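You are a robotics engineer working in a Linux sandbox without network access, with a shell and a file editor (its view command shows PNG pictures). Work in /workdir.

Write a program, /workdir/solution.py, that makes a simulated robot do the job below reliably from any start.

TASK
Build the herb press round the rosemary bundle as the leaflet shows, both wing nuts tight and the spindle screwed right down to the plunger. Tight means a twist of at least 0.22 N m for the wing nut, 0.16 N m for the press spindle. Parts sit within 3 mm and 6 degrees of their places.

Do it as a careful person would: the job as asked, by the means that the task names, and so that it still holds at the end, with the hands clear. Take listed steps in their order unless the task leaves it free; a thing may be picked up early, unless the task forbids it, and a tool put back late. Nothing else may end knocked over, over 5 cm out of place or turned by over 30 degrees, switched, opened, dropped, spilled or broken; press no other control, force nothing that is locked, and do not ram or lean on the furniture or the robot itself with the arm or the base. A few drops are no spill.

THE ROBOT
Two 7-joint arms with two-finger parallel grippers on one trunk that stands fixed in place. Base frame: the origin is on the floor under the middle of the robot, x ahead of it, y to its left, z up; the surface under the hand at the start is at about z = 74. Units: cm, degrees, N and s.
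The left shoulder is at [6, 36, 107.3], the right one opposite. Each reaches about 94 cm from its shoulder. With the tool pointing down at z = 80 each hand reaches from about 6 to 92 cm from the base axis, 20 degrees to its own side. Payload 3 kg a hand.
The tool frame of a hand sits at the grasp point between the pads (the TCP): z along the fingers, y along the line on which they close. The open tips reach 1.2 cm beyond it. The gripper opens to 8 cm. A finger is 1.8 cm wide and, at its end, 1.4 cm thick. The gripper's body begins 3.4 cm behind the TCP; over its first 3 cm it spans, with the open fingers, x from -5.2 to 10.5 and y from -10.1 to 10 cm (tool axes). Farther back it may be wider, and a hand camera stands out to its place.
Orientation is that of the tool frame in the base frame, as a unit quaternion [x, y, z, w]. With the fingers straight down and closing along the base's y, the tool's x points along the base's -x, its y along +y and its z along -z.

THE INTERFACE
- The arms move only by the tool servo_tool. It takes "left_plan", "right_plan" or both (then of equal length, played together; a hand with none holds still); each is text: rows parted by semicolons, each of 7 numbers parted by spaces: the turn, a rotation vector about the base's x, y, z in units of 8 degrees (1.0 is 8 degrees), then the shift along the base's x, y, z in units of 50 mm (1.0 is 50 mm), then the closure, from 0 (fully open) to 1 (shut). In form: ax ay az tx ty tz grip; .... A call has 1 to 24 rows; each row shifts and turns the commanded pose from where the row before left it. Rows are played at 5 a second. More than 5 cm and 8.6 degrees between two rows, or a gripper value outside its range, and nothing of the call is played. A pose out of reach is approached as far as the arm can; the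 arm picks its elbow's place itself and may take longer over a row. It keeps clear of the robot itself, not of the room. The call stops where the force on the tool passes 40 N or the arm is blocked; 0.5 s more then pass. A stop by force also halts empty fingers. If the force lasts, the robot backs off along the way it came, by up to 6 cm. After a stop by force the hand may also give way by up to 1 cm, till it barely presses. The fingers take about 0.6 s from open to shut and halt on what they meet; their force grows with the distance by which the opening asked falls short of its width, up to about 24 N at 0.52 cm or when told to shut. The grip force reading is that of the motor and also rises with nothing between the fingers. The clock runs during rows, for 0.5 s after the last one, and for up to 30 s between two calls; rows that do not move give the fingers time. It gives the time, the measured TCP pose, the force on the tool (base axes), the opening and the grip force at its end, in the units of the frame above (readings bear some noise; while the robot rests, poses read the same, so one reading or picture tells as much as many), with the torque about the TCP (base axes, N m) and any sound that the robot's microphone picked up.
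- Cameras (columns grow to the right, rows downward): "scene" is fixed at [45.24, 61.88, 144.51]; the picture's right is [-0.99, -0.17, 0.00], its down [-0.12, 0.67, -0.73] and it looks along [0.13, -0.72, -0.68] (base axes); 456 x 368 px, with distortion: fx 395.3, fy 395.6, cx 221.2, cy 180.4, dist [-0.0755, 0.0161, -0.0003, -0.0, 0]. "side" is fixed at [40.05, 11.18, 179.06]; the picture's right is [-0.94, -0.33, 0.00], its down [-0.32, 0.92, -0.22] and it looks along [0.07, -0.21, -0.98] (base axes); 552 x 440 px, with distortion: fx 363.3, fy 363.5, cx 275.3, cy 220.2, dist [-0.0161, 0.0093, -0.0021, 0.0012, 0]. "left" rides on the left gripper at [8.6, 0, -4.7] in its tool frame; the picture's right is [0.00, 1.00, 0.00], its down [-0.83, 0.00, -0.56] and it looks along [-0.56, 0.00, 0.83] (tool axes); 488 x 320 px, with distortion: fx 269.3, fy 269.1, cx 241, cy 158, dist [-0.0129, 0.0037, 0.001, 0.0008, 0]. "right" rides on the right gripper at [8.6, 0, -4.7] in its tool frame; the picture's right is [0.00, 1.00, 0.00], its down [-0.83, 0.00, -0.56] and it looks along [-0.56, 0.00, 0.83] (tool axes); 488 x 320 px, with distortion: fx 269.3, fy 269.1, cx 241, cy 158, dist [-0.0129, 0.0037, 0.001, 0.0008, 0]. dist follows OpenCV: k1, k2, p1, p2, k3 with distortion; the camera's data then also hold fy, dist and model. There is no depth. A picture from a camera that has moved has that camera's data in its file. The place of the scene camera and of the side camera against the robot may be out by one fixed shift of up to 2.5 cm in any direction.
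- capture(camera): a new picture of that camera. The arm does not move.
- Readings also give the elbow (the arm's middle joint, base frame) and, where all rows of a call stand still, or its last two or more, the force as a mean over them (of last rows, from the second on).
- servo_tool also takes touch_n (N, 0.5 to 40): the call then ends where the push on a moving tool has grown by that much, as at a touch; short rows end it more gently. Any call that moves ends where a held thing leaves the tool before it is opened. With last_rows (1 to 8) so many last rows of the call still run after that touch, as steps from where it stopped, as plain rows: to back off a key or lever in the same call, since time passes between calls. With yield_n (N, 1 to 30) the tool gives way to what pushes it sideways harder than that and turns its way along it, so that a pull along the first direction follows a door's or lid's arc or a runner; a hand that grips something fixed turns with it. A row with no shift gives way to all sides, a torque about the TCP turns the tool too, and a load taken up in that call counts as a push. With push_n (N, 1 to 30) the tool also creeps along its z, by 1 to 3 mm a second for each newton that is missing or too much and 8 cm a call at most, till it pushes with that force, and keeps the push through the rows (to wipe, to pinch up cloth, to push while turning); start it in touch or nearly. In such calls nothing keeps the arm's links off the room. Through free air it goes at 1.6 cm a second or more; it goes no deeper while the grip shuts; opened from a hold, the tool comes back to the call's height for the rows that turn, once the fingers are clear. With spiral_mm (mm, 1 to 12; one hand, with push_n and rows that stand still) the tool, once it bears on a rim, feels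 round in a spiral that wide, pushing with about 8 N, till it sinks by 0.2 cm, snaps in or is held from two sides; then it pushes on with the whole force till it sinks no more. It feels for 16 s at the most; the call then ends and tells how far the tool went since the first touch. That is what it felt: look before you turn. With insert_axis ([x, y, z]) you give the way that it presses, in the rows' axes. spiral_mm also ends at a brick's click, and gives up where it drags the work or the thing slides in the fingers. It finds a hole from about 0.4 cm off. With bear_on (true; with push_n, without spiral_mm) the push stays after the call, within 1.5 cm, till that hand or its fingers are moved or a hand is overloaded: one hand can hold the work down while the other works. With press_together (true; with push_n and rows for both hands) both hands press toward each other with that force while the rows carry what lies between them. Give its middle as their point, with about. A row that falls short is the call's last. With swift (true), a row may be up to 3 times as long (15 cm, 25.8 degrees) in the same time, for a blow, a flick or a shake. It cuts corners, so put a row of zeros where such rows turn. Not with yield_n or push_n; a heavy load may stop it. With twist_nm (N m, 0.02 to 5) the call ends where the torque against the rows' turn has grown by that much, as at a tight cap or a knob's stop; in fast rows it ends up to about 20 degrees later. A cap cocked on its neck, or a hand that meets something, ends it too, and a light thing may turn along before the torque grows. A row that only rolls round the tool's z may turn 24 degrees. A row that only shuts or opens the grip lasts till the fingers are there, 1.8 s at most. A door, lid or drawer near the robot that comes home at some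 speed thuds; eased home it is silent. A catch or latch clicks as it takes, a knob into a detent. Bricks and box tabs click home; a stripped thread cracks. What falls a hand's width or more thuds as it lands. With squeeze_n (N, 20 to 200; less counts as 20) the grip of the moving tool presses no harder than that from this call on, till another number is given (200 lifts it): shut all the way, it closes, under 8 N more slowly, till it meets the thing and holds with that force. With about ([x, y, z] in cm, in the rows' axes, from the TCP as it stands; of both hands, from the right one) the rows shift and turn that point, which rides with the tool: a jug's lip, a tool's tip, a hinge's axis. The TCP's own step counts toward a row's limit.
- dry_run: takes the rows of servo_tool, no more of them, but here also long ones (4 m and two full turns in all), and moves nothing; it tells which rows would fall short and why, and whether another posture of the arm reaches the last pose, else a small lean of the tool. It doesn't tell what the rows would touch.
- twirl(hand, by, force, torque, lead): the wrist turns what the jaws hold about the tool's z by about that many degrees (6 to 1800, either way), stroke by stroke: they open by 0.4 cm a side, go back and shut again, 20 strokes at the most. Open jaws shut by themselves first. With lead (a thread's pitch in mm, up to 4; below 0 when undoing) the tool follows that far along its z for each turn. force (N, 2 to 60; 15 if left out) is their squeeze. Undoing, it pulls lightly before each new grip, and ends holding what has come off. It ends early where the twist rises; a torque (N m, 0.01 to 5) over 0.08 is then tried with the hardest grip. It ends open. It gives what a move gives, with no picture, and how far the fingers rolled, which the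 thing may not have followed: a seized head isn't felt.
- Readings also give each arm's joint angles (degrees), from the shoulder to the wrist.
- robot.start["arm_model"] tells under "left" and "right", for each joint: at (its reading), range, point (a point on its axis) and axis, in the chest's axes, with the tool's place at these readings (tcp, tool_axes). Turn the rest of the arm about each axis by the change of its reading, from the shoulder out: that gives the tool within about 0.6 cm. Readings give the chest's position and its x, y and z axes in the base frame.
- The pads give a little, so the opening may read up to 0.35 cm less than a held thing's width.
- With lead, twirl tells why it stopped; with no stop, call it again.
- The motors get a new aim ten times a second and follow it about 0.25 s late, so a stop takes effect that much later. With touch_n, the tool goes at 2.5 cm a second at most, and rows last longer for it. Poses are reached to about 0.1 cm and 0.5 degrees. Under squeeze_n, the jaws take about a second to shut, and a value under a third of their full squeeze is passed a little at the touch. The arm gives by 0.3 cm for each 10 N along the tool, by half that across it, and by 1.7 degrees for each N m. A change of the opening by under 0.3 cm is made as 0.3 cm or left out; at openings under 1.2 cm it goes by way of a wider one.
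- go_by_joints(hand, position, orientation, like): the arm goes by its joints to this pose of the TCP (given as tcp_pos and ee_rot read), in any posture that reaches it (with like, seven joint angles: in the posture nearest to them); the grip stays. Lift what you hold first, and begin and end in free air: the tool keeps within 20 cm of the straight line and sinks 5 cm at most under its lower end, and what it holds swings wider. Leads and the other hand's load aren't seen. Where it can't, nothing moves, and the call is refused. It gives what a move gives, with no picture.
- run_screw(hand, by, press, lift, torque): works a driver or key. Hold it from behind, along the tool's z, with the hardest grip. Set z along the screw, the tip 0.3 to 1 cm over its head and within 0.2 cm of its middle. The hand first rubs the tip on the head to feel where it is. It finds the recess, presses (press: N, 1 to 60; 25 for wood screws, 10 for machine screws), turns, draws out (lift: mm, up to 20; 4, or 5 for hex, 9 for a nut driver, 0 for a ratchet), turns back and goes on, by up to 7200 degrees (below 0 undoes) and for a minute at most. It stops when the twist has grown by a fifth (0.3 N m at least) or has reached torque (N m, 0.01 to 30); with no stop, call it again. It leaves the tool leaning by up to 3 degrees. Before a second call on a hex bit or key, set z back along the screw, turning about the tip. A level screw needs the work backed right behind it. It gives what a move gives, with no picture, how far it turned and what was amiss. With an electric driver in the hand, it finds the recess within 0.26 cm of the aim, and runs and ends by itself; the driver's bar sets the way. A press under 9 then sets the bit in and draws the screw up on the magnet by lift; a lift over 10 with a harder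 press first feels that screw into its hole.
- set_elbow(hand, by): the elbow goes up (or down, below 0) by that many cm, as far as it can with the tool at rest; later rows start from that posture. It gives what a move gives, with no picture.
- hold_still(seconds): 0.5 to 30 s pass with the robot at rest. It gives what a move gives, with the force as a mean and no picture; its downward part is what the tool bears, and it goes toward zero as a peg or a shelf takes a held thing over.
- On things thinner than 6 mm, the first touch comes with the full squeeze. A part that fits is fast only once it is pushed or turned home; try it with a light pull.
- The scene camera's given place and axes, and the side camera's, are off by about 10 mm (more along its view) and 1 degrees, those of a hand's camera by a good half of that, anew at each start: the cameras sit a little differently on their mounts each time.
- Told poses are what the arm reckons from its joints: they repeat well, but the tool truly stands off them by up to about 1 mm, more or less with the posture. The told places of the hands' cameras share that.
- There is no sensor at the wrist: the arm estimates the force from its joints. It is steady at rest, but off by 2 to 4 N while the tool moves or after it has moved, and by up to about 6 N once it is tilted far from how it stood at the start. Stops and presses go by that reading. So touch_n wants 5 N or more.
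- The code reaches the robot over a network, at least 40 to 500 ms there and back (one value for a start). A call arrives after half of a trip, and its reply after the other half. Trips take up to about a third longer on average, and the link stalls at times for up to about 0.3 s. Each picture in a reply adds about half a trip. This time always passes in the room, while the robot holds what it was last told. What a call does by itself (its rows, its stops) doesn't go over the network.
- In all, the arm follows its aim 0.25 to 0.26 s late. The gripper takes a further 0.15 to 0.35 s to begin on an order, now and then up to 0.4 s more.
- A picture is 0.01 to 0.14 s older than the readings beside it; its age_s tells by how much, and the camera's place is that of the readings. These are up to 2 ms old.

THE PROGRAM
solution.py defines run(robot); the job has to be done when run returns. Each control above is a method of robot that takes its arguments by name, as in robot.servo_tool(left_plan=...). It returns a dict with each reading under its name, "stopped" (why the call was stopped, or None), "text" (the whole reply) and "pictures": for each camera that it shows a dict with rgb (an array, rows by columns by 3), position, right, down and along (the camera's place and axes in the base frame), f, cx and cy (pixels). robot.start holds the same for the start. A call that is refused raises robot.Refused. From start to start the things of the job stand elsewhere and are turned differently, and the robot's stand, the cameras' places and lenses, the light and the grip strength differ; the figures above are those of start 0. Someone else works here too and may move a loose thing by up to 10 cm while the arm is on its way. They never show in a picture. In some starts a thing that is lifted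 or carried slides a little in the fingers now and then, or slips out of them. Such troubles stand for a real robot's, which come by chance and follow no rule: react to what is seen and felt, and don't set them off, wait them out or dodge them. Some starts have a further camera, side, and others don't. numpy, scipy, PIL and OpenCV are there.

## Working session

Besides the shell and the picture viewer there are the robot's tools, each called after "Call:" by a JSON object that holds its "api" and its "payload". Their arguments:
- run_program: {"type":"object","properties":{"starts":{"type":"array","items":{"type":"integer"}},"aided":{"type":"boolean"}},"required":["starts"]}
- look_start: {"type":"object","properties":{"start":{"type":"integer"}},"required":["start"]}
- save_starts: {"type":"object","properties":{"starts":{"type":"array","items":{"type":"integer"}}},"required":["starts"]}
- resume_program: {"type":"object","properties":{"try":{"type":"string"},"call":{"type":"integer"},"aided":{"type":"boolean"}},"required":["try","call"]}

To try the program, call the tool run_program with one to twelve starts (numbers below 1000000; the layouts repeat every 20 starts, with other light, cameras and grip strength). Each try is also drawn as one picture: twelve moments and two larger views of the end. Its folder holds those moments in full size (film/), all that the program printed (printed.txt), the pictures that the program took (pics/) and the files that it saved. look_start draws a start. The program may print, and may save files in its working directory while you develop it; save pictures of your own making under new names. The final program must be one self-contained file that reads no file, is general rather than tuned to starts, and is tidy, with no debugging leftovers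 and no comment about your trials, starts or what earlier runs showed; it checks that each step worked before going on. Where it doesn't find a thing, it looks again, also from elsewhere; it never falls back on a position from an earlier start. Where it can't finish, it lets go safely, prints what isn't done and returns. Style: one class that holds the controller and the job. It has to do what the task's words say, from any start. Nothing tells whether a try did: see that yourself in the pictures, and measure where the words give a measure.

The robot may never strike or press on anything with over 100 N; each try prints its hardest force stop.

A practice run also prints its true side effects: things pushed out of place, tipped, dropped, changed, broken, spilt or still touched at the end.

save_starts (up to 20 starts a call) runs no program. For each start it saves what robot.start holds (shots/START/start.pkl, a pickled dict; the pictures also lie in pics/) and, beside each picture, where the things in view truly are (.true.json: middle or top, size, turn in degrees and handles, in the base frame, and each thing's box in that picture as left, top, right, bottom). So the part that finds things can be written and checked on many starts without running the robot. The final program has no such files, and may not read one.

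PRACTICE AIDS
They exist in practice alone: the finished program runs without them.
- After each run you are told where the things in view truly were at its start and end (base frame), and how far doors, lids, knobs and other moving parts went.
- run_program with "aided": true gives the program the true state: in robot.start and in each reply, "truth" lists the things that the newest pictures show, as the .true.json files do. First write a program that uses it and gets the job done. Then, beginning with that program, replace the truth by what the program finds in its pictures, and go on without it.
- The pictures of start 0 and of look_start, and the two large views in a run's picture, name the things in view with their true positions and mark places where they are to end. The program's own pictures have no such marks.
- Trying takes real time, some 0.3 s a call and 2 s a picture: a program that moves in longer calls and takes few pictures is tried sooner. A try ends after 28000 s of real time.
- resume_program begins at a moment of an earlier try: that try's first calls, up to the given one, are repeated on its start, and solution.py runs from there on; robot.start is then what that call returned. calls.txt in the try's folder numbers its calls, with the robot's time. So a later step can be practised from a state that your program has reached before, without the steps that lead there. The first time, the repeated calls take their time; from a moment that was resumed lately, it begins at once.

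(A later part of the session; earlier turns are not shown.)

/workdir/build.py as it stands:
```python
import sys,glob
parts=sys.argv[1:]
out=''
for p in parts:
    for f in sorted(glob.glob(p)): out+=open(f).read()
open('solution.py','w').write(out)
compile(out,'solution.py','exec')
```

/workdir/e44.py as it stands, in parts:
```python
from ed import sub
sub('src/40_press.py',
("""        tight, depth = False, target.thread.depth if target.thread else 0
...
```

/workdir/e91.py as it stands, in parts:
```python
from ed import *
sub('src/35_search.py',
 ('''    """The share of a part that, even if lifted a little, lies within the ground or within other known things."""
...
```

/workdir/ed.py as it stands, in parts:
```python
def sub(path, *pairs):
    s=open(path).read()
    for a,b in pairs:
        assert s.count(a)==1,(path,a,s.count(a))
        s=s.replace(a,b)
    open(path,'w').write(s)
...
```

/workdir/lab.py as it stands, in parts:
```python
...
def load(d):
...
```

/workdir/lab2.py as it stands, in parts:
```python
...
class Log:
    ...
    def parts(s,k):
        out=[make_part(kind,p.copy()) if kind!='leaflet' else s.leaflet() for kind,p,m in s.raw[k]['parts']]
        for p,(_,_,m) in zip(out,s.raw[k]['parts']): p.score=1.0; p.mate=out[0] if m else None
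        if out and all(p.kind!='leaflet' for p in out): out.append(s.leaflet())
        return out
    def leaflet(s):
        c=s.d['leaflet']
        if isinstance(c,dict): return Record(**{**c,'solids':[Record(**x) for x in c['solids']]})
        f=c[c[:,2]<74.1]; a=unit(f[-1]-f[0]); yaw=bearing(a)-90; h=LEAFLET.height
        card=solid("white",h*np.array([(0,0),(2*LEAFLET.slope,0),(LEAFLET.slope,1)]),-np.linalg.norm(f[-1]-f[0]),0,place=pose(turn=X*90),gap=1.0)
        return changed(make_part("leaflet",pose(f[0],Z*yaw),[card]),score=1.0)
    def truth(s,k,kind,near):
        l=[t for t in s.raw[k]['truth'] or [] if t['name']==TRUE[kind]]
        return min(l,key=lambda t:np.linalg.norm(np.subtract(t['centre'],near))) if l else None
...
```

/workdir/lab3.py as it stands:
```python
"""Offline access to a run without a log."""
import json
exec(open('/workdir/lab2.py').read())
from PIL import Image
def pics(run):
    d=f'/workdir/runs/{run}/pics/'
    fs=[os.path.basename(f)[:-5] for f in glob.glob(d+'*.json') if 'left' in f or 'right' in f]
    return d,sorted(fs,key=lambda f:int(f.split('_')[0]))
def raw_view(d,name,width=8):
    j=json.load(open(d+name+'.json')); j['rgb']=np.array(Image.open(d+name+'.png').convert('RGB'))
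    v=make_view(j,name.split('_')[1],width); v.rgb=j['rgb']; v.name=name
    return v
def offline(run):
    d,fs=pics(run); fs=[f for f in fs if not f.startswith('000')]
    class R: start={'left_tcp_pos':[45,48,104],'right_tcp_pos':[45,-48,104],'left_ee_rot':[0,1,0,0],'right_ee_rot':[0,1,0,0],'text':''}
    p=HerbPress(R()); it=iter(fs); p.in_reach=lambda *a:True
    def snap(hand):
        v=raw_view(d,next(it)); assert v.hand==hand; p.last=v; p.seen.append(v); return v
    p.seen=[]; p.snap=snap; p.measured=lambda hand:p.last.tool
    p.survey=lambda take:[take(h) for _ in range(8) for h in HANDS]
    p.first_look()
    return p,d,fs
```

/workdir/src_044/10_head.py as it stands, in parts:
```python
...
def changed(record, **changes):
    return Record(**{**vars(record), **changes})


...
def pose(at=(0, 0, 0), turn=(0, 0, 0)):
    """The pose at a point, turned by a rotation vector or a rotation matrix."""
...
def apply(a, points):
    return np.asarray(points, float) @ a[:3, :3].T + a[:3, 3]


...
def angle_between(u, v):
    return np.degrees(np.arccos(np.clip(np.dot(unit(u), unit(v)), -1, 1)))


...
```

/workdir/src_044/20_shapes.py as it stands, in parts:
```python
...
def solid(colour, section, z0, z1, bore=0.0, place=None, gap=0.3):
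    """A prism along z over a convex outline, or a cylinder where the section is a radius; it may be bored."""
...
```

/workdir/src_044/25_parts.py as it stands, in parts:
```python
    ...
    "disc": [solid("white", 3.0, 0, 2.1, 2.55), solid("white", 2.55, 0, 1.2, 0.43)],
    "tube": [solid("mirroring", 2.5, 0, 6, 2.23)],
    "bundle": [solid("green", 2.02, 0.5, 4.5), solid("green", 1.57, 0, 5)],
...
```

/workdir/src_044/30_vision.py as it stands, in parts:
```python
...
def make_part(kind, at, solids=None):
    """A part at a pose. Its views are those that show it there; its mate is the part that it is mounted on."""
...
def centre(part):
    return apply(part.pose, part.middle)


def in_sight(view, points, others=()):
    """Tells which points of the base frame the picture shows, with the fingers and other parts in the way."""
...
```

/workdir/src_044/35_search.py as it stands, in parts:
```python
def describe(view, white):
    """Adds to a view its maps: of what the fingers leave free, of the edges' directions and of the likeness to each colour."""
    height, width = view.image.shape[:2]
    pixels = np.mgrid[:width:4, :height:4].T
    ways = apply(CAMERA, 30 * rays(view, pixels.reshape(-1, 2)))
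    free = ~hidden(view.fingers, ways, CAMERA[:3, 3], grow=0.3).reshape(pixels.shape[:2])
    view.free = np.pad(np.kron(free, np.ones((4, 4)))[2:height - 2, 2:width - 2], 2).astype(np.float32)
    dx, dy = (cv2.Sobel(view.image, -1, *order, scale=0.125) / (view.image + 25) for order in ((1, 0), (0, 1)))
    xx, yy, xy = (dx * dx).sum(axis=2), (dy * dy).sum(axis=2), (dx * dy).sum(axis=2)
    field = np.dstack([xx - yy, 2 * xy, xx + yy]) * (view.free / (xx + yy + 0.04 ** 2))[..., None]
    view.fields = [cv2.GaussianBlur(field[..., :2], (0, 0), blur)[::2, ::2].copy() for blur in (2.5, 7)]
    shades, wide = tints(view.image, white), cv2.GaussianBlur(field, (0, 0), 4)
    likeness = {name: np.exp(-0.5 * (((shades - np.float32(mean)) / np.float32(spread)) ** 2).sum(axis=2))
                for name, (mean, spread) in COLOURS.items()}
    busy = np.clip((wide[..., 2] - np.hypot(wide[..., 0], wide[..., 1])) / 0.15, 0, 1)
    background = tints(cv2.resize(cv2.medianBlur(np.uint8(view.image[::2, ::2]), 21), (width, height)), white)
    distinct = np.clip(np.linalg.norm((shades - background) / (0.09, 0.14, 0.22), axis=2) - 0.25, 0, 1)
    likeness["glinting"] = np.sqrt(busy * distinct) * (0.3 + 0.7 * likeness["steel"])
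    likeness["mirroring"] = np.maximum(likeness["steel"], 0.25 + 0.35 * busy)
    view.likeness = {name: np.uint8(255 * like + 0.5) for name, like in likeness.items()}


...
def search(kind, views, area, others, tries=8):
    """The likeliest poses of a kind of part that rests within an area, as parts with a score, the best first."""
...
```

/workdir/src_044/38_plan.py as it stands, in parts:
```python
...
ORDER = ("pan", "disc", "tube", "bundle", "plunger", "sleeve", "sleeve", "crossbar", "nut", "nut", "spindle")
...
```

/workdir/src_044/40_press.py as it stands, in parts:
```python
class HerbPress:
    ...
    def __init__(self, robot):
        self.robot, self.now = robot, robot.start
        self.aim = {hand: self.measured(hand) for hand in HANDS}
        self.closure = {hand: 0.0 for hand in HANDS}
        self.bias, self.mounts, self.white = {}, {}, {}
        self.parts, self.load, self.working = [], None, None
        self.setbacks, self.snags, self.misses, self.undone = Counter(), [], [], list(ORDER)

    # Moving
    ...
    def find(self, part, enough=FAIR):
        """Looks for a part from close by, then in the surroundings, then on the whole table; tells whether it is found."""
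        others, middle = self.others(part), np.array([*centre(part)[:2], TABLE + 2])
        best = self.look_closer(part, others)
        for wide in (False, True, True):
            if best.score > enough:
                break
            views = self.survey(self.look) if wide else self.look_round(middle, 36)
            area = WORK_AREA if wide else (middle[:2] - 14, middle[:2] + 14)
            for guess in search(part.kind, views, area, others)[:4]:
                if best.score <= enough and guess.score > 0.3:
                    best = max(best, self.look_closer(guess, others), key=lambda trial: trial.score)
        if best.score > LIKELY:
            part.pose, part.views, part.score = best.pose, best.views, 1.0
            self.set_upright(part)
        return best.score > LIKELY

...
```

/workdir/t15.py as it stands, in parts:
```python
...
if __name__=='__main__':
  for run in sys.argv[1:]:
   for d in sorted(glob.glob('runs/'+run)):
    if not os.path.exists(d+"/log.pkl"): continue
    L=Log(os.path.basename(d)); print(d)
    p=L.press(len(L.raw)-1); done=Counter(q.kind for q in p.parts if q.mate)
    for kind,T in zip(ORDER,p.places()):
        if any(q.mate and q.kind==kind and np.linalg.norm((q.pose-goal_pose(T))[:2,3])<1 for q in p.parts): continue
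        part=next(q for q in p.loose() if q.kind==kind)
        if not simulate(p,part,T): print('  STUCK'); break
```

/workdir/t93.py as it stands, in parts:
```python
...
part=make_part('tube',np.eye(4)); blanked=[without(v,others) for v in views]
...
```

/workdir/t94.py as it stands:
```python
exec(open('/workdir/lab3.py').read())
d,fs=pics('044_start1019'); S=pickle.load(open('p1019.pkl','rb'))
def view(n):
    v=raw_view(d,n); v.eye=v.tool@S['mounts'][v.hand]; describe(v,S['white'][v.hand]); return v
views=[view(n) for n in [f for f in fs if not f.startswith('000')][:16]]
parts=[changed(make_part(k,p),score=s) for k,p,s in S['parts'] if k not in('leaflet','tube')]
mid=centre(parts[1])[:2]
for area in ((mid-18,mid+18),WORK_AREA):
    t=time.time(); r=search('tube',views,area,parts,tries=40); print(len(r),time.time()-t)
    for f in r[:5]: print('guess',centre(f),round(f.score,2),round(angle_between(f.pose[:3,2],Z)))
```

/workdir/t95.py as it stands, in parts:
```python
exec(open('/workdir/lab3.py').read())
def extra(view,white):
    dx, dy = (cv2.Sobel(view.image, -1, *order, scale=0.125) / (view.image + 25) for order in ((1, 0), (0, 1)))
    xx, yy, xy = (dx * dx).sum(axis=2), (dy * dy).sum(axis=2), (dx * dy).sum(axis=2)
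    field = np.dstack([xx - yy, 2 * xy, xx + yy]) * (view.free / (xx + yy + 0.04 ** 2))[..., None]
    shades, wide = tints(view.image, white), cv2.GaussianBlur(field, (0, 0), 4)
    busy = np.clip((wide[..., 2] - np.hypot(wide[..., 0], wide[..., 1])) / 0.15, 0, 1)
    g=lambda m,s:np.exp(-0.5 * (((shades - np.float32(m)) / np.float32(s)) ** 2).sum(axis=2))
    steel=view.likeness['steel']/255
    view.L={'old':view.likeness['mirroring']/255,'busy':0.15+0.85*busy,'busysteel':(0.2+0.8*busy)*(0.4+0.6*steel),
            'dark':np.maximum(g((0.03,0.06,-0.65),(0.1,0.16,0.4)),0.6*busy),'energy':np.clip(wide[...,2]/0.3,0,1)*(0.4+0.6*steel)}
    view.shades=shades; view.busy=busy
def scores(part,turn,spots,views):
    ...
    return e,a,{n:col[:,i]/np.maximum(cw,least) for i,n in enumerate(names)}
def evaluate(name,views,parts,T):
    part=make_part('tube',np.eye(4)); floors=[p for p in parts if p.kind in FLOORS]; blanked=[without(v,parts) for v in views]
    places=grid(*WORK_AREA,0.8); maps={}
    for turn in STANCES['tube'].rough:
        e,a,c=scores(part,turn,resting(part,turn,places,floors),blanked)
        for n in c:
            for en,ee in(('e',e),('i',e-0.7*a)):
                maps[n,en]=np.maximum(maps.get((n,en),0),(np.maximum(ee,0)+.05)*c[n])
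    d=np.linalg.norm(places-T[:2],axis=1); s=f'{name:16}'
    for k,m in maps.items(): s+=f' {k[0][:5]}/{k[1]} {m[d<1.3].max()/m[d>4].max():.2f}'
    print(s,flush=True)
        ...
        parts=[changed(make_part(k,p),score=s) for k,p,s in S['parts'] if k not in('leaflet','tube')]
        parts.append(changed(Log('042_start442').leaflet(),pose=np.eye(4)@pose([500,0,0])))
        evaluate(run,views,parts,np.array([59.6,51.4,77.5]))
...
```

```bash
cd /workdir && python - <<'E'
s=open('t93.py').read()
open('t93b.py','w').write('''exec(open('/workdir/lab3.py').read())
p,d,fs=offline('044_start1019'); l=p.part('leaflet')
S=pickle.load(open('p1019.pkl','rb')); S['leaflet']={**vars(l),'solids':[vars(x) for x in l.solids]}; pickle.dump(S,open('p1019.pkl','wb'))
''')
s=open('t95.py').read()
s=s.replace("parts.append(changed(Log('042_start442').leaflet(),pose=np.eye(4)@pose([500,0,0])))","c=S['leaflet']; parts.append(Record(**{**c,'solids':[Record(**x) for x in c['solids']]}))")
s=s.replace("'energy':np.clip(wide[...,2]/0.3,0,1)*(0.4+0.6*steel)","'mix':0.1+0.35*g((0.03,0.06,-0.65),(0.1,0.16,0.4))+0.55*busy*(0.4+0.6*steel)")
open('t95.py','w').write(s)
open('t96.py','w').write(s[:s.index('def evaluate')]+'''
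res={}
for run in sys.argv[1:]:
    L=Log(run)
    for k in range(16,len(L.raw)):
        r=L.raw[k]; kinds={kk:(p,m) for kk,p,m in r['parts']}
        if kinds['plunger'][1]: break
        t=L.truth(k,'tube',[0,0,0]); tube=make_part('tube',kinds['tube'][0].copy())
        if t is None or np.linalg.norm(centre(tube)-t['centre'])>0.5: continue
        v=L.view(k); parts=[p for p in L.parts(k) if p.kind!='tube']
        if in_sight(v,apply(tube.pose,tube.cloud[::10]),parts).mean()<0.6 or np.linalg.norm(v.eye[:3,3]-centre(tube))>40: continue
        extra(v,L.d['white'][v.hand]); e,a,c=scores(tube,tube.pose[:3,:3],centre(tube)[None],[v])
        for n in c: res.setdefault(n,[]).append(c[n][0])
        del L.cache[k]
for n,v in res.items(): print(n,len(v),np.percentile(v,[0,1,5,25,50,75]))
''')
E
(OMP_NUM_THREADS=1 python t93b.py && OMP_NUM_THREADS=1 python t95.py 1019 042_start439 042_start433 041_start426 042_start446 041_start429) > a.txt 2>&1 & OMP_NUM_THREADS=1 timeout 500 python t96.py $(ls -d runs/04[12]_* runs/03[67]_* | xargs -n1 basename) > b.txt 2>&1; wait; cat a.txt b.txt
```

```text
1019             old/e 0.60 old/i 1.01 busy/e 0.87 busy/i 1.08 busys/e 0.93 busys/i 1.08 dark/e 0.95 dark/i 0.96 mix/e 0.98 mix/i 1.02
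042_start439     old/e 0.83 old/i 1.09 busy/e 1.25 busy/i 1.56 busys/e 1.59 busys/i 1.86 dark/e 1.24 dark/i 1.57 mix/e 1.56 mix/i 1.93
042_start433     old/e 1.15 old/i 1.86 busy/e 1.79 busy/i 2.36 busys/e 1.52 busys/i 2.48 dark/e 1.92 dark/i 2.55 mix/e 1.56 mix/i 2.64
041_start426     old/e 1.38 old/i 2.55 busy/e 2.08 busy/i 2.55 busys/e 2.72 busys/i 3.77 dark/e 1.91 dark/i 3.37 mix/e 2.44 mix/i 3.93
042_start446     old/e 1.36 old/i 2.67 busy/e 1.88 busy/i 2.29 busys/e 2.02 busys/i 3.55 dark/e 1.75 dark/i 2.96 mix/e 1.94 mix/i 3.76
041_start429     old/e 1.55 old/i 2.74 busy/e 1.81 busy/i 2.64 busys/e 2.42 busys/i 4.37 dark/e 2.05 dark/i 3.01 mix/e 2.44 mix/i 4.54
old 551 [0.51 0.59 0.65 0.71 0.74 0.77]
busy 551 [0.71 0.75 0.83 0.93 0.96 0.98]
busysteel 551 [0.41 0.46 0.55 0.69 0.74 0.79]
dark 551 [0.46 0.51 0.57 0.64 0.67 0.7 ]
mix 551 [0.38 0.41 0.49 0.64 0.69 0.74]
```

```bash
cd /workdir && cat > e45.py <<'E'
from ed import sub
sub('src/25_parts.py',('''"tube": [solid("mirroring", 2.5''','''"tube": [solid("perforated", 2.5'''))
sub('src/35_search.py',('''    likeness["mirroring"] = np.maximum(likeness["steel"], 0.25 + 0.35 * busy)
''','''    likeness["mirroring"] = np.maximum(likeness["steel"], 0.25 + 0.35 * busy)
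    likeness["perforated"] = (0.2 + 0.8 * busy) * (0.4 + 0.6 * likeness["steel"])
'''))
sub('src/40_press.py',
('''        for wide in (False, True, True):
            if best.score > enough:
                break
''','''        for wide, tries in ((False, 8), (True, 16), (True, 48)):
            if best.score > enough or self.surveys[id(part)] > 8:
                break
            self.surveys[id(part)] += wide
'''),
("search(part.kind, views, area, others)[:4]","search(part.kind, views, area, others, tries)[:4]"),
('''        self.setbacks, self.snags, self.misses, self.undone = Counter(), [], [], list(ORDER)
''','''        self.setbacks, self.surveys = Counter(), Counter()
        self.snags, self.misses, self.undone = [], [], list(ORDER)
'''))
E
python e45.py && grep -n "mirroring\|\.colour" src/*.py | cut -c1-150; (OMP_NUM_THREADS=1 python t94.py > a.txt &) ; cat > t97.py <<'E'
exec(open('/workdir/lab3.py').read())
p,d,fs=offline('044_start1019')
for q in p.parts: print(q.kind,centre(q),round(q.score,2),round(angle_between(q.pose[:3,2],Z)))
E
OMP_NUM_THREADS=1 python t97.py; cat a.txt; grep -l "tube.*ttilt \(8\|9\)[0-9]" runs/0[234]*/out.txt | head -20
```

```text
src/25_parts.py:21:    "pan": [solid("mirroring", 5.1, 0, 3.2, 4.8, gap=0.4), solid("steel", 4.8, 0, 0.4, gap=0.6), solid("steel", 0.4, 0.4, 1.4)],
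src/35_search.py:21:    likeness["mirroring"] = np.maximum(likeness["steel"], 0.25 + 0.35 * busy)
src/35_search.py:44:    skins = [(s.colour, s.skin[thinned(len(s.skin), 1 + 30 // len(part.solids))]) for s in part.solids]
base [69.37  9.02 81.45] 0.88 0
left board [64.8  36.33 74.4 ] 0.94 0
right board [ 65.36 -21.15  76.15] 0.77 0
leaflet [97.78 15.96 87.04] 1.0 0
pan [62.27 25.69 76.37] 0.97 0
disc [50.31 48.43 75.87] 0.94 0
bundle [66.64 40.58 77.26] 0.72 0
plunger [76.59 30.9  76.57] 1.15 0
tube [59.63 51.06 77.66] 0.87 20
sleeve [ 72.36 -19.21  80.36] 1.18 0
sleeve [ 72.31 -12.19  80.38] 1.09 0
crossbar [ 50.45 -11.43  75.84] 1.06 0
spindle [ 64.46 -34.8   75.92] 0.77 83
nut [ 60.1  -22.81  75.63] 0.79 91
nut [62.07 -6.39 74.78] 0.69 126
1 1.5285322666168213
guess [59.6  51.   77.74] 0.85 20
6 8.45048713684082
guess [59.62 51.03 77.72] 0.83 20
guess [90.54 19.22 75.93] 0.52 87
guess [89.22 25.48 76.14] 0.5 88
guess [ 47.   -26.98  76.72] 0.46 90
guess [92.18 15.86 76.83] 0.41 94
runs/033_start320/out.txt
runs/033_start321/out.txt
runs/033_start323/out.txt
runs/033_start325/out.txt
runs/033_start326/out.txt
runs/033_start328/out.txt
runs/033_start332/out.txt
runs/033_start333/out.txt
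runs/033_start336/out.txt
runs/033_start338/out.txt
runs/033_start339/out.txt
```

```bash
cd /workdir && sed -e "s/if t is None or/if t is None or t['tilt']<30 or/" t96.py > t98.py && OMP_NUM_THREADS=1 timeout 400 python t98.py $(grep -l "tube.*ttilt \(8\|9\)[0-9]" runs/0[34]*/out.txt | cut -d/ -f2) 2>&1 | tail; python build.py 'src/*.py' dev/log.py
```

```text
old 193 [0.58 0.62 0.65 0.76 0.82 0.88]
busy 193 [0.59 0.78 0.84 0.94 0.96 1.  ]
busysteel 193 [0.4  0.47 0.54 0.74 0.84 0.89]
dark 193 [0.5  0.52 0.6  0.66 0.7  0.74]
mix 193 [0.36 0.42 0.49 0.7  0.78 0.83]
```

Call:
{"api": "run_program", "payload": {"starts": [1019,1003], "aided": true}}

```text
start 1019: the program ran to its end; ended at 868 s after 408 calls; force stops 0; side effects: none; picture: runs/045_start1019/film.png
truly, at the start (base frame, cm): press base middle [69.2, 9.0, 81.5], turned 0.0 degrees; drip pan middle [62.1, 25.7, 76.4], turned -59.0 degrees; drain disc middle [50.1, 48.4, 75.8], turned 41.0 degrees; sieve tube middle [59.6, 51.4, 77.5], turned -11.0 degrees; rosemary bundle middle [66.5, 40.6, 77.3], turned -164.0 degrees; red plunger middle [76.4, 30.9, 76.5], turned 42.0 degrees; wooden crossbar middle [50.5, -11.4, 75.7], turned -117.0 degrees; black sleeve middle [72.4, -12.2, 80.3], turned -90.0 degrees; black sleeve middle [72.4, -19.2, 80.3], turned -90.0 degrees; wing nut middle [62.0, -6.4, 74.8], turned -145.0 degrees; wing nut middle [60.1, -22.8, 75.6], turned -2.0 degrees; press spindle middle [64.5, -34.7, 75.9], turned -25.0 degrees; parts board middle [64.7, 36.3, 74.4], turned -91.0 degrees; parts board middle [65.4, -21.2, 76.1], turned -90.0 degrees
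truly, at the end (base frame, cm): press base middle [62.4, 8.3, 81.5], turned -13.0 degrees; drip pan middle [62.4, 8.3, 77.2], turned -43.0 degrees; drain disc middle [62.5, 8.3, 77.0], turned 19.0 degrees; sieve tube middle [62.4, 8.4, 80.2], turned -69.0 degrees; red plunger middle [62.4, 8.4, 83.9], turned -6.0 degrees; wooden crossbar middle [62.4, 8.3, 87.5], turned 166.0 degrees; black sleeve middle [54.8, 10.1, 81.1], turned -80.0 degrees; black sleeve middle [69.9, 6.5, 81.1], turned -89.0 degrees; wing nut middle [63.8, 0.5, 75.1], turned -66.0 degrees; wing nut middle [54.8, 10.1, 89.1], turned 109.0 degrees; press spindle middle [64.6, -34.6, 75.9], turned -23.0 degrees; parts board middle [64.7, 36.3, 74.4], turned -91.0 degrees; parts board middle [65.4, -21.2, 76.1], turned -90.0 degrees
The nut has slipped out of the fingers.
Stopped: no hand can get at the nut.
Not fitted: nut, spindle.
t 867.8 real 1700 MB 349

start 1003: the program ran to its end; ended at 1089 s after 585 calls; force stops 0; side effects: none; picture: runs/045_start1003/film.png
truly, at the start (base frame, cm): press base middle [76.7, 2.9, 81.5], turned -10.0 degrees; drip pan middle [59.7, 23.2, 76.4], turned 114.0 degrees; drain disc middle [86.0, 33.1, 75.8], turned 88.0 degrees; sieve tube middle [75.1, 42.2, 77.8], turned 31.0 degrees; rosemary bundle middle [76.0, 29.1, 77.3], turned -55.0 degrees; red plunger middle [75.8, 19.2, 76.5], turned 97.0 degrees; wooden crossbar middle [69.4, -38.9, 75.7], turned -58.0 degrees; black sleeve middle [81.0, -17.8, 80.3], turned -92.0 degrees; black sleeve middle [80.7, -24.8, 80.3], turned -92.0 degrees; wing nut middle [70.1, -13.3, 75.6], turned -171.0 degrees; wing nut middle [72.8, -22.9, 75.6], turned -155.0 degrees; press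 spindle middle [85.0, -28.8, 76.4], turned 89.0 degrees; parts board middle [74.7, 31.9, 74.4], turned -96.0 degrees; parts board middle [73.6, -26.5, 76.1], turned -92.0 degrees
truly, at the end (base frame, cm): press base middle [67.4, 1.8, 81.5], turned -23.0 degrees; drip pan middle [67.5, 1.9, 77.2], turned 112.0 degrees; drain disc middle [67.5, 1.8, 77.0], turned 43.0 degrees; sieve tube middle [67.5, 1.8, 80.2], turned 21.0 degrees; rosemary bundle middle [67.5, 1.9, 79.7], turned -64.0 degrees; red plunger middle [67.5, 1.8, 83.9], turned 92.0 degrees; wooden crossbar middle [67.5, 1.8, 87.5], turned -23.0 degrees; black sleeve middle [60.3, 4.9, 81.1], turned -96.0 degrees; black sleeve middle [74.6, -1.2, 81.1], turned -93.0 degrees; wing nut middle [74.6, -1.3, 89.1], turned -74.0 degrees; wing nut middle [60.3, 4.9, 89.1], turned -84.0 degrees; press spindle middle [67.5, 1.8, 89.8], turned -37.0 degrees; parts board middle [74.7, 31.9, 74.4], turned -96.0 degrees
The nut has slipped out of the fingers.
The press is built, with both wing nuts and the spindle tight.
t 1089.2 real 2607 MB 310
```

```bash
cd /workdir; n=$(grep -n '> install nut' runs/045_start1019/out.txt | tail -1 | cut -d: -f1); tail -n +$n runs/045_start1019/out.txt | grep -vE 'look_round|follow_press' | cut -c1-230 | head -90
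```

```text
> install nut [62.05 -6.35 74.84] tilt 123.9 sc 0.76 ERR [0.05 -0.05 0.04] ttilt 122 yaw -144/-145 on base [7.8 0.0 14.8] t=677.5 n=343 r=1428
  > find nut [62.05 -6.35 74.84] tilt 123.9 sc 0.76 ERR [0.05 -0.05 0.04] ttilt 122 yaw -144/-145 t=677.5 n=343 r=1428
    > look_closer nut [62.05 -6.35 74.84] tilt 123.9 sc 0.76 ERR [0.05 -0.05 0.04] ttilt 122 yaw -144/-145 list14 t=677.5 n=343 r=1428
        . 345 r1  p=[59.94, -4.97, 85.24] F=[-1.6, -0.2, 2.7] M=0.29 w=8.0 g=0.0 q=[4 112 -9 37 68]  
    < look_closer = nut [61.96 -6.24 74.78] tilt 122.3 sc 0.84 ERR [-0.04 0.06 -0.02] ttilt 122 yaw -144/-145 
  < find = True nut [61.96 -6.24 74.78] tilt 122.3 sc 1.00 ERR [-0.04 0.06 -0.02] ttilt 122 yaw -144/-145
  - plan nut [61.96 -6.24 74.78] tilt 122.3 sc 1.00 ERR [-0.04 0.06 -0.02] ttilt 122 yaw -144/-145 list71 = None 
  - plan nut [61.96 -6.24 74.78] tilt 122.3 sc 1.00 ERR [-0.04 0.06 -0.02] ttilt 122 yaw -144/-145 list71 = None 
  - plan nut [61.96 -6.24 74.78] tilt 122.3 sc 1.00 ERR [-0.04 0.06 -0.02] ttilt 122 yaw -144/-145 list71 = None 
  - plan nut [61.96 -6.24 74.78] tilt 122.3 sc 1.00 ERR [-0.04 0.06 -0.02] ttilt 122 yaw -144/-145 list71 = None 
  - plan nut [61.96 -6.24 74.78] tilt 122.3 sc 1.00 ERR [-0.04 0.06 -0.02] ttilt 122 yaw -144/-145 list71 = None 
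  - plan nut [61.96 -6.24 74.78] tilt 122.3 sc 1.00 ERR [-0.04 0.06 -0.02] ttilt 122 yaw -144/-145 list71 = None 
  - plan nut [61.96 -6.24 74.78] tilt 122.3 sc 1.00 ERR [-0.04 0.06 -0.02] ttilt 122 yaw -144/-145 list71 = None 
  - plan nut [61.96 -6.24 74.78] tilt 122.3 sc 1.00 ERR [-0.04 0.06 -0.02] ttilt 122 yaw -144/-145 list71 = None 
  - plan nut [61.96 -6.24 74.78] tilt 122.3 sc 1.00 ERR [-0.04 0.06 -0.02] ttilt 122 yaw -144/-145 list71 = None 
  - plan nut [61.96 -6.24 74.78] tilt 122.3 sc 1.00 ERR [-0.04 0.06 -0.02] ttilt 122 yaw -144/-145 list71 = None 
  - plan nut [61.96 -6.24 74.78] tilt 122.3 sc 1.00 ERR [-0.04 0.06 -0.02] ttilt 122 yaw -144/-145 list71 = None 
  - plan nut [61.96 -6.24 74.78] tilt 122.3 sc 1.00 ERR [-0.04 0.06 -0.02] ttilt 122 yaw -144/-145 list71 = None 
  - plan nut [61.96 -6.24 74.78] tilt 122.3 sc 1.00 ERR [-0.04 0.06 -0.02] ttilt 122 yaw -144/-145 list71 = None 
  - plan nut [61.96 -6.24 74.78] tilt 122.3 sc 1.00 ERR [-0.04 0.06 -0.02] ttilt 122 yaw -144/-145 list71 = None 
  - plan nut [61.96 -6.24 74.78] tilt 122.3 sc 1.00 ERR [-0.04 0.06 -0.02] ttilt 122 yaw -144/-145 list71 = None 
  - plan nut [61.96 -6.24 74.78] tilt 122.3 sc 1.00 ERR [-0.04 0.06 -0.02] ttilt 122 yaw -144/-145 list71 = None 
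  - plan nut [61.96 -6.24 74.78] tilt 122.3 sc 1.00 ERR [-0.04 0.06 -0.02] ttilt 122 yaw -144/-145 list71 = None 
  - plan nut [61.96 -6.24 74.78] tilt 122.3 sc 1.00 ERR [-0.04 0.06 -0.02] ttilt 122 yaw -144/-145 list71 = way(r [62.0 -6.2 75.2] lean 0 roll 17 str 56 glean 0 at [0.0 0.0 0.2] cost 6.3) 
  > grasp nut [61.96 -6.24 74.78] tilt 122.3 sc 1.00 ERR [-0.04 0.06 -0.02] ttilt 122 yaw -144/-145 way(r [62.0 -6.2 75.2] lean 0 roll 17 str 56 glean 0 at [0.0 0.0 0.2] cost 6.3) t=696.2 n=351 r=1464
    - confirm nut [61.97 -6.23 74.78] tilt 122.0 sc 1.00 ERR [-0.03 0.07 -0.02] ttilt 122 yaw -144/-145 view78 = True nut [61.97 -6.23 74.78] tilt 122.0 sc 1.00 ERR [-0.03 0.07 -0.02] ttilt 122 yaw -144/-145 rate 0.88
    . 354 r1  p=[61.97, -6.29, 79.79] F=[-2.4, -1.3, 2.7] M=0.03 w=5.0 g=0.0 q=[24 106 -25 38 -46]  
    . 355 r11 {'touch_n': 9} p=[61.98, -6.27, 75.25] F=[-1.4, -0.5, 3.2] M=-0.03 w=4.99 g=0.1 q=[21 104 -27 34 -45]  
    . 356 r10  p=[61.99, -6.28, 75.25] F=[-1.5, -1.2, 5.0] M=-0.17 w=2.83 g=0.0 q=[21 104 -27 34 -45] STOP stopped in row 6 (right hand): the held thing left the tool; the commanded pose is now the measured one
    . 357 r1 {'squeeze_n': 200} p=[62.0, -6.27, 75.29] F=[-0.4, -0.5, 4.0] M=-0.1 w=1.33 g=43.5 q=[21 104 -27 34 -45]  
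  < grasp = True 
  . 358 r5 {'touch_n': 15} p=[61.98, -6.3, 81.22] F=[-1.7, -0.2, -0.1] M=0.0 w=0.98 g=44.3 q=[24 107 -24 39 -46]  
  > find nut [61.97 -6.23 80.78] tilt 122.0 sc 0.00 ERR [1.17 -1.23 0.08] ttilt 94 yaw -144/-19 t=717.7 n=358 r=1483
    > look_closer nut [61.97 -6.23 80.78] tilt 122.0 sc 0.00 ERR [1.17 -1.23 0.08] ttilt 94 yaw -144/-19 list14 t=717.7 n=358 r=1483
    < look_closer = nut [61.64 -7.28 74.95] tilt 4.0 sc 0.14 ERR [-2.16 -7.78 -0.15] ttilt 73 yaw -2/-66 
    > look_closer nut [63.91 0.67 75.21] tilt 66.2 sc 0.92 ERR [0.11 0.17 0.11] ttilt 73 yaw 115/-66 list14 t=745.5 n=370 r=1523
    < look_closer = nut [63.83 0.64 75.10] tilt 73.3 sc 0.97 ERR [0.03 0.14 0.00] ttilt 73 yaw 114/-66 
  < find = True nut [63.83 0.64 75.10] tilt 73.3 sc 1.00 ERR [0.03 0.14 0.00] ttilt 73 yaw 114/-66
  - plan nut [63.83 0.64 75.10] tilt 73.3 sc 1.00 ERR [0.03 0.14 0.00] ttilt 73 yaw 114/-66 list0 = None 
  - plan nut [63.83 0.64 75.10] tilt 73.3 sc 1.00 ERR [0.03 0.14 0.00] ttilt 73 yaw 114/-66 list0 = None 
  - plan nut [63.83 0.64 75.10] tilt 73.3 sc 1.00 ERR [0.03 0.14 0.00] ttilt 73 yaw 114/-66 list0 = None 
  - plan nut [63.83 0.64 75.10] tilt 73.3 sc 1.00 ERR [0.03 0.14 0.00] ttilt 73 yaw 114/-66 list0 = None 
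  - plan nut [63.83 0.64 75.10] tilt 73.3 sc 1.00 ERR [0.03 0.14 0.00] ttilt 73 yaw 114/-66 list0 = None 
  - plan nut [63.83 0.64 75.10] tilt 73.3 sc 1.00 ERR [0.03 0.14 0.00] ttilt 73 yaw 114/-66 list0 = None 
  - plan nut [63.83 0.64 75.10] tilt 73.3 sc 1.00 ERR [0.03 0.14 0.00] ttilt 73 yaw 114/-66 list0 = None 
  - plan nut [63.83 0.64 75.10] tilt 73.3 sc 1.00 ERR [0.03 0.14 0.00] ttilt 73 yaw 114/-66 list0 = None 
  - plan nut [63.83 0.64 75.10] tilt 73.3 sc 1.00 ERR [0.03 0.14 0.00] ttilt 73 yaw 114/-66 list0 = None 
  - plan nut [63.83 0.64 75.10] tilt 73.3 sc 1.00 ERR [0.03 0.14 0.00] ttilt 73 yaw 114/-66 list0 = None 
  - plan nut [63.83 0.64 75.10] tilt 73.3 sc 1.00 ERR [0.03 0.14 0.00] ttilt 73 yaw 114/-66 list0 = None 
  - plan nut [63.83 0.64 75.10] tilt 73.3 sc 1.00 ERR [0.03 0.14 0.00] ttilt 73 yaw 114/-66 list0 = None 
  - plan nut [63.83 0.64 75.10] tilt 73.3 sc 1.00 ERR [0.03 0.14 0.00] ttilt 73 yaw 114/-66 list0 = None 
  - plan nut [63.83 0.64 75.10] tilt 73.3 sc 1.00 ERR [0.03 0.14 0.00] ttilt 73 yaw 114/-66 list0 = None 
  - plan nut [63.83 0.64 75.10] tilt 73.3 sc 1.00 ERR [0.03 0.14 0.00] ttilt 73 yaw 114/-66 list0 = None 
  - plan nut [63.83 0.64 75.10] tilt 73.3 sc 1.00 ERR [0.03 0.14 0.00] ttilt 73 yaw 114/-66 list0 = None 
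  - plan nut [63.83 0.64 75.10] tilt 73.3 sc 1.00 ERR [0.03 0.14 0.00] ttilt 73 yaw 114/-66 list0 = None 
  - plan nut [63.83 0.64 75.10] tilt 73.3 sc 1.00 ERR [0.03 0.14 0.00] ttilt 73 yaw 114/-66 list0 = None 
  > make_room nut [63.83 0.64 75.10] tilt 73.3 sc 1.00 ERR [0.03 0.14 0.00] ttilt 73 yaw 114/-66 t=760.7 n=376 r=1547
  < make_room = None 
  > find nut [63.83 0.64 75.10] tilt 73.3 sc 0.00 ERR [0.03 0.14 0.00] ttilt 73 yaw 114/-66 t=760.7 n=376 r=1547
    > look_closer nut [63.83 0.64 75.10] tilt 73.3 sc 0.00 ERR [0.03 0.14 0.00] ttilt 73 yaw 114/-66 list14 t=760.7 n=376 r=1547
    < look_closer = nut [63.83 0.64 75.09] tilt 73.4 sc 0.97 ERR [0.03 0.14 -0.01] ttilt 73 yaw 114/-66 
  < find = True nut [63.83 0.64 75.09] tilt 73.4 sc 1.00 ERR [0.03 0.14 -0.01] ttilt 73 yaw 114/-66
  - plan nut [63.83 0.64 75.09] tilt 73.4 sc 1.00 ERR [0.03 0.14 -0.01] ttilt 73 yaw 114/-66 list0 = None 
  - plan nut [63.83 0.64 75.09] tilt 73.4 sc 1.00 ERR [0.03 0.14 -0.01] ttilt 73 yaw 114/-66 list0 = None 
  - plan nut [63.83 0.64 75.09] tilt 73.4 sc 1.00 ERR [0.03 0.14 -0.01] ttilt 73 yaw 114/-66 list0 = None 
  - plan nut [63.83 0.64 75.09] tilt 73.4 sc 1.00 ERR [0.03 0.14 -0.01] ttilt 73 yaw 114/-66 list0 = None 
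  - plan nut [63.83 0.64 75.09] tilt 73.4 sc 1.00 ERR [0.03 0.14 -0.01] ttilt 73 yaw 114/-66 list0 = None 
  - plan nut [63.83 0.64 75.09] tilt 73.4 sc 1.00 ERR [0.03 0.14 -0.01] ttilt 73 yaw 114/-66 list0 = None 
  - plan nut [63.83 0.64 75.09] tilt 73.4 sc 1.00 ERR [0.03 0.14 -0.01] ttilt 73 yaw 114/-66 list0 = None 
  - plan nut [63.83 0.64 75.09] tilt 73.4 sc 1.00 ERR [0.03 0.14 -0.01] ttilt 73 yaw 114/-66 list0 = None 
  - plan nut [63.83 0.64 75.09] tilt 73.4 sc 1.00 ERR [0.03 0.14 -0.01] ttilt 73 yaw 114/-66 list0 = None 
  - plan nut [63.83 0.64 75.09] tilt 73.4 sc 1.00 ERR [0.03 0.14 -0.01] ttilt 73 yaw 114/-66 list0 = None 
  - plan nut [63.83 0.64 75.09] tilt 73.4 sc 1.00 ERR [0.03 0.14 -0.01] ttilt 73 yaw 114/-66 list0 = None 
  - plan nut [63.83 0.64 75.09] tilt 73.4 sc 1.00 ERR [0.03 0.14 -0.01] ttilt 73 yaw 114/-66 list0 = None 
  - plan nut [63.83 0.64 75.09] tilt 73.4 sc 1.00 ERR [0.03 0.14 -0.01] ttilt 73 yaw 114/-66 list0 = None 
  - plan nut [63.83 0.64 75.09] tilt 73.4 sc 1.00 ERR [0.03 0.14 -0.01] ttilt 73 yaw 114/-66 list0 = None 
  - plan nut [63.83 0.64 75.09] tilt 73.4 sc 1.00 ERR [0.03 0.14 -0.01] ttilt 73 yaw 114/-66 list0 = None 
  - plan nut [63.83 0.64 75.09] tilt 73.4 sc 1.00 ERR [0.03 0.14 -0.01] ttilt 73 yaw 114/-66 list0 = None 
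  - plan nut [63.83 0.64 75.09] tilt 73.4 sc 1.00 ERR [0.03 0.14 -0.01] ttilt 73 yaw 114/-66 list0 = None 
  - plan nut [63.83 0.64 75.09] tilt 73.4 sc 1.00 ERR [0.03 0.14 -0.01] ttilt 73 yaw 114/-66 list0 = None 
  > make_room nut [63.83 0.64 75.09] tilt 73.4 sc 1.00 ERR [0.03 0.14 -0.01] ttilt 73 yaw 114/-66 t=779.7 n=382 r=1576
  < make_room = None 
  > find nut [63.83 0.64 75.09] tilt 73.4 sc 0.00 ERR [0.03 0.14 -0.01] ttilt 73 yaw 114/-66 t=779.7 n=382 r=1576
    > look_closer nut [63.83 0.64 75.09] tilt 73.4 sc 0.00 ERR [0.03 0.14 -0.01] ttilt 73 yaw 114/-66 list14 t=779.7 n=382 r=1576
    < look_closer = nut [63.82 0.62 75.10] tilt 73.5 sc 0.97 ERR [0.02 0.12 0.00] ttilt 73 yaw 114/-66 
  < find = True nut [63.82 0.62 75.10] tilt 73.5 sc 1.00 ERR [0.02 0.12 0.00] ttilt 73 yaw 114/-66
  - plan nut [63.82 0.62 75.10] tilt 73.5 sc 1.00 ERR [0.02 0.12 0.00] ttilt 73 yaw 114/-66 list0 = None 
  - plan nut [63.82 0.62 75.10] tilt 73.5 sc 1.00 ERR [0.02 0.12 0.00] ttilt 73 yaw 114/-66 list0 = None 
  - plan nut [63.82 0.62 75.10] tilt 73.5 sc 1.00 ERR [0.02 0.12 0.00] ttilt 73 yaw 114/-66 list0 = None 
  - plan nut [63.82 0.62 75.10] tilt 73.5 sc 1.00 ERR [0.02 0.12 0.00] ttilt 73 yaw 114/-66 list0 = None 
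```

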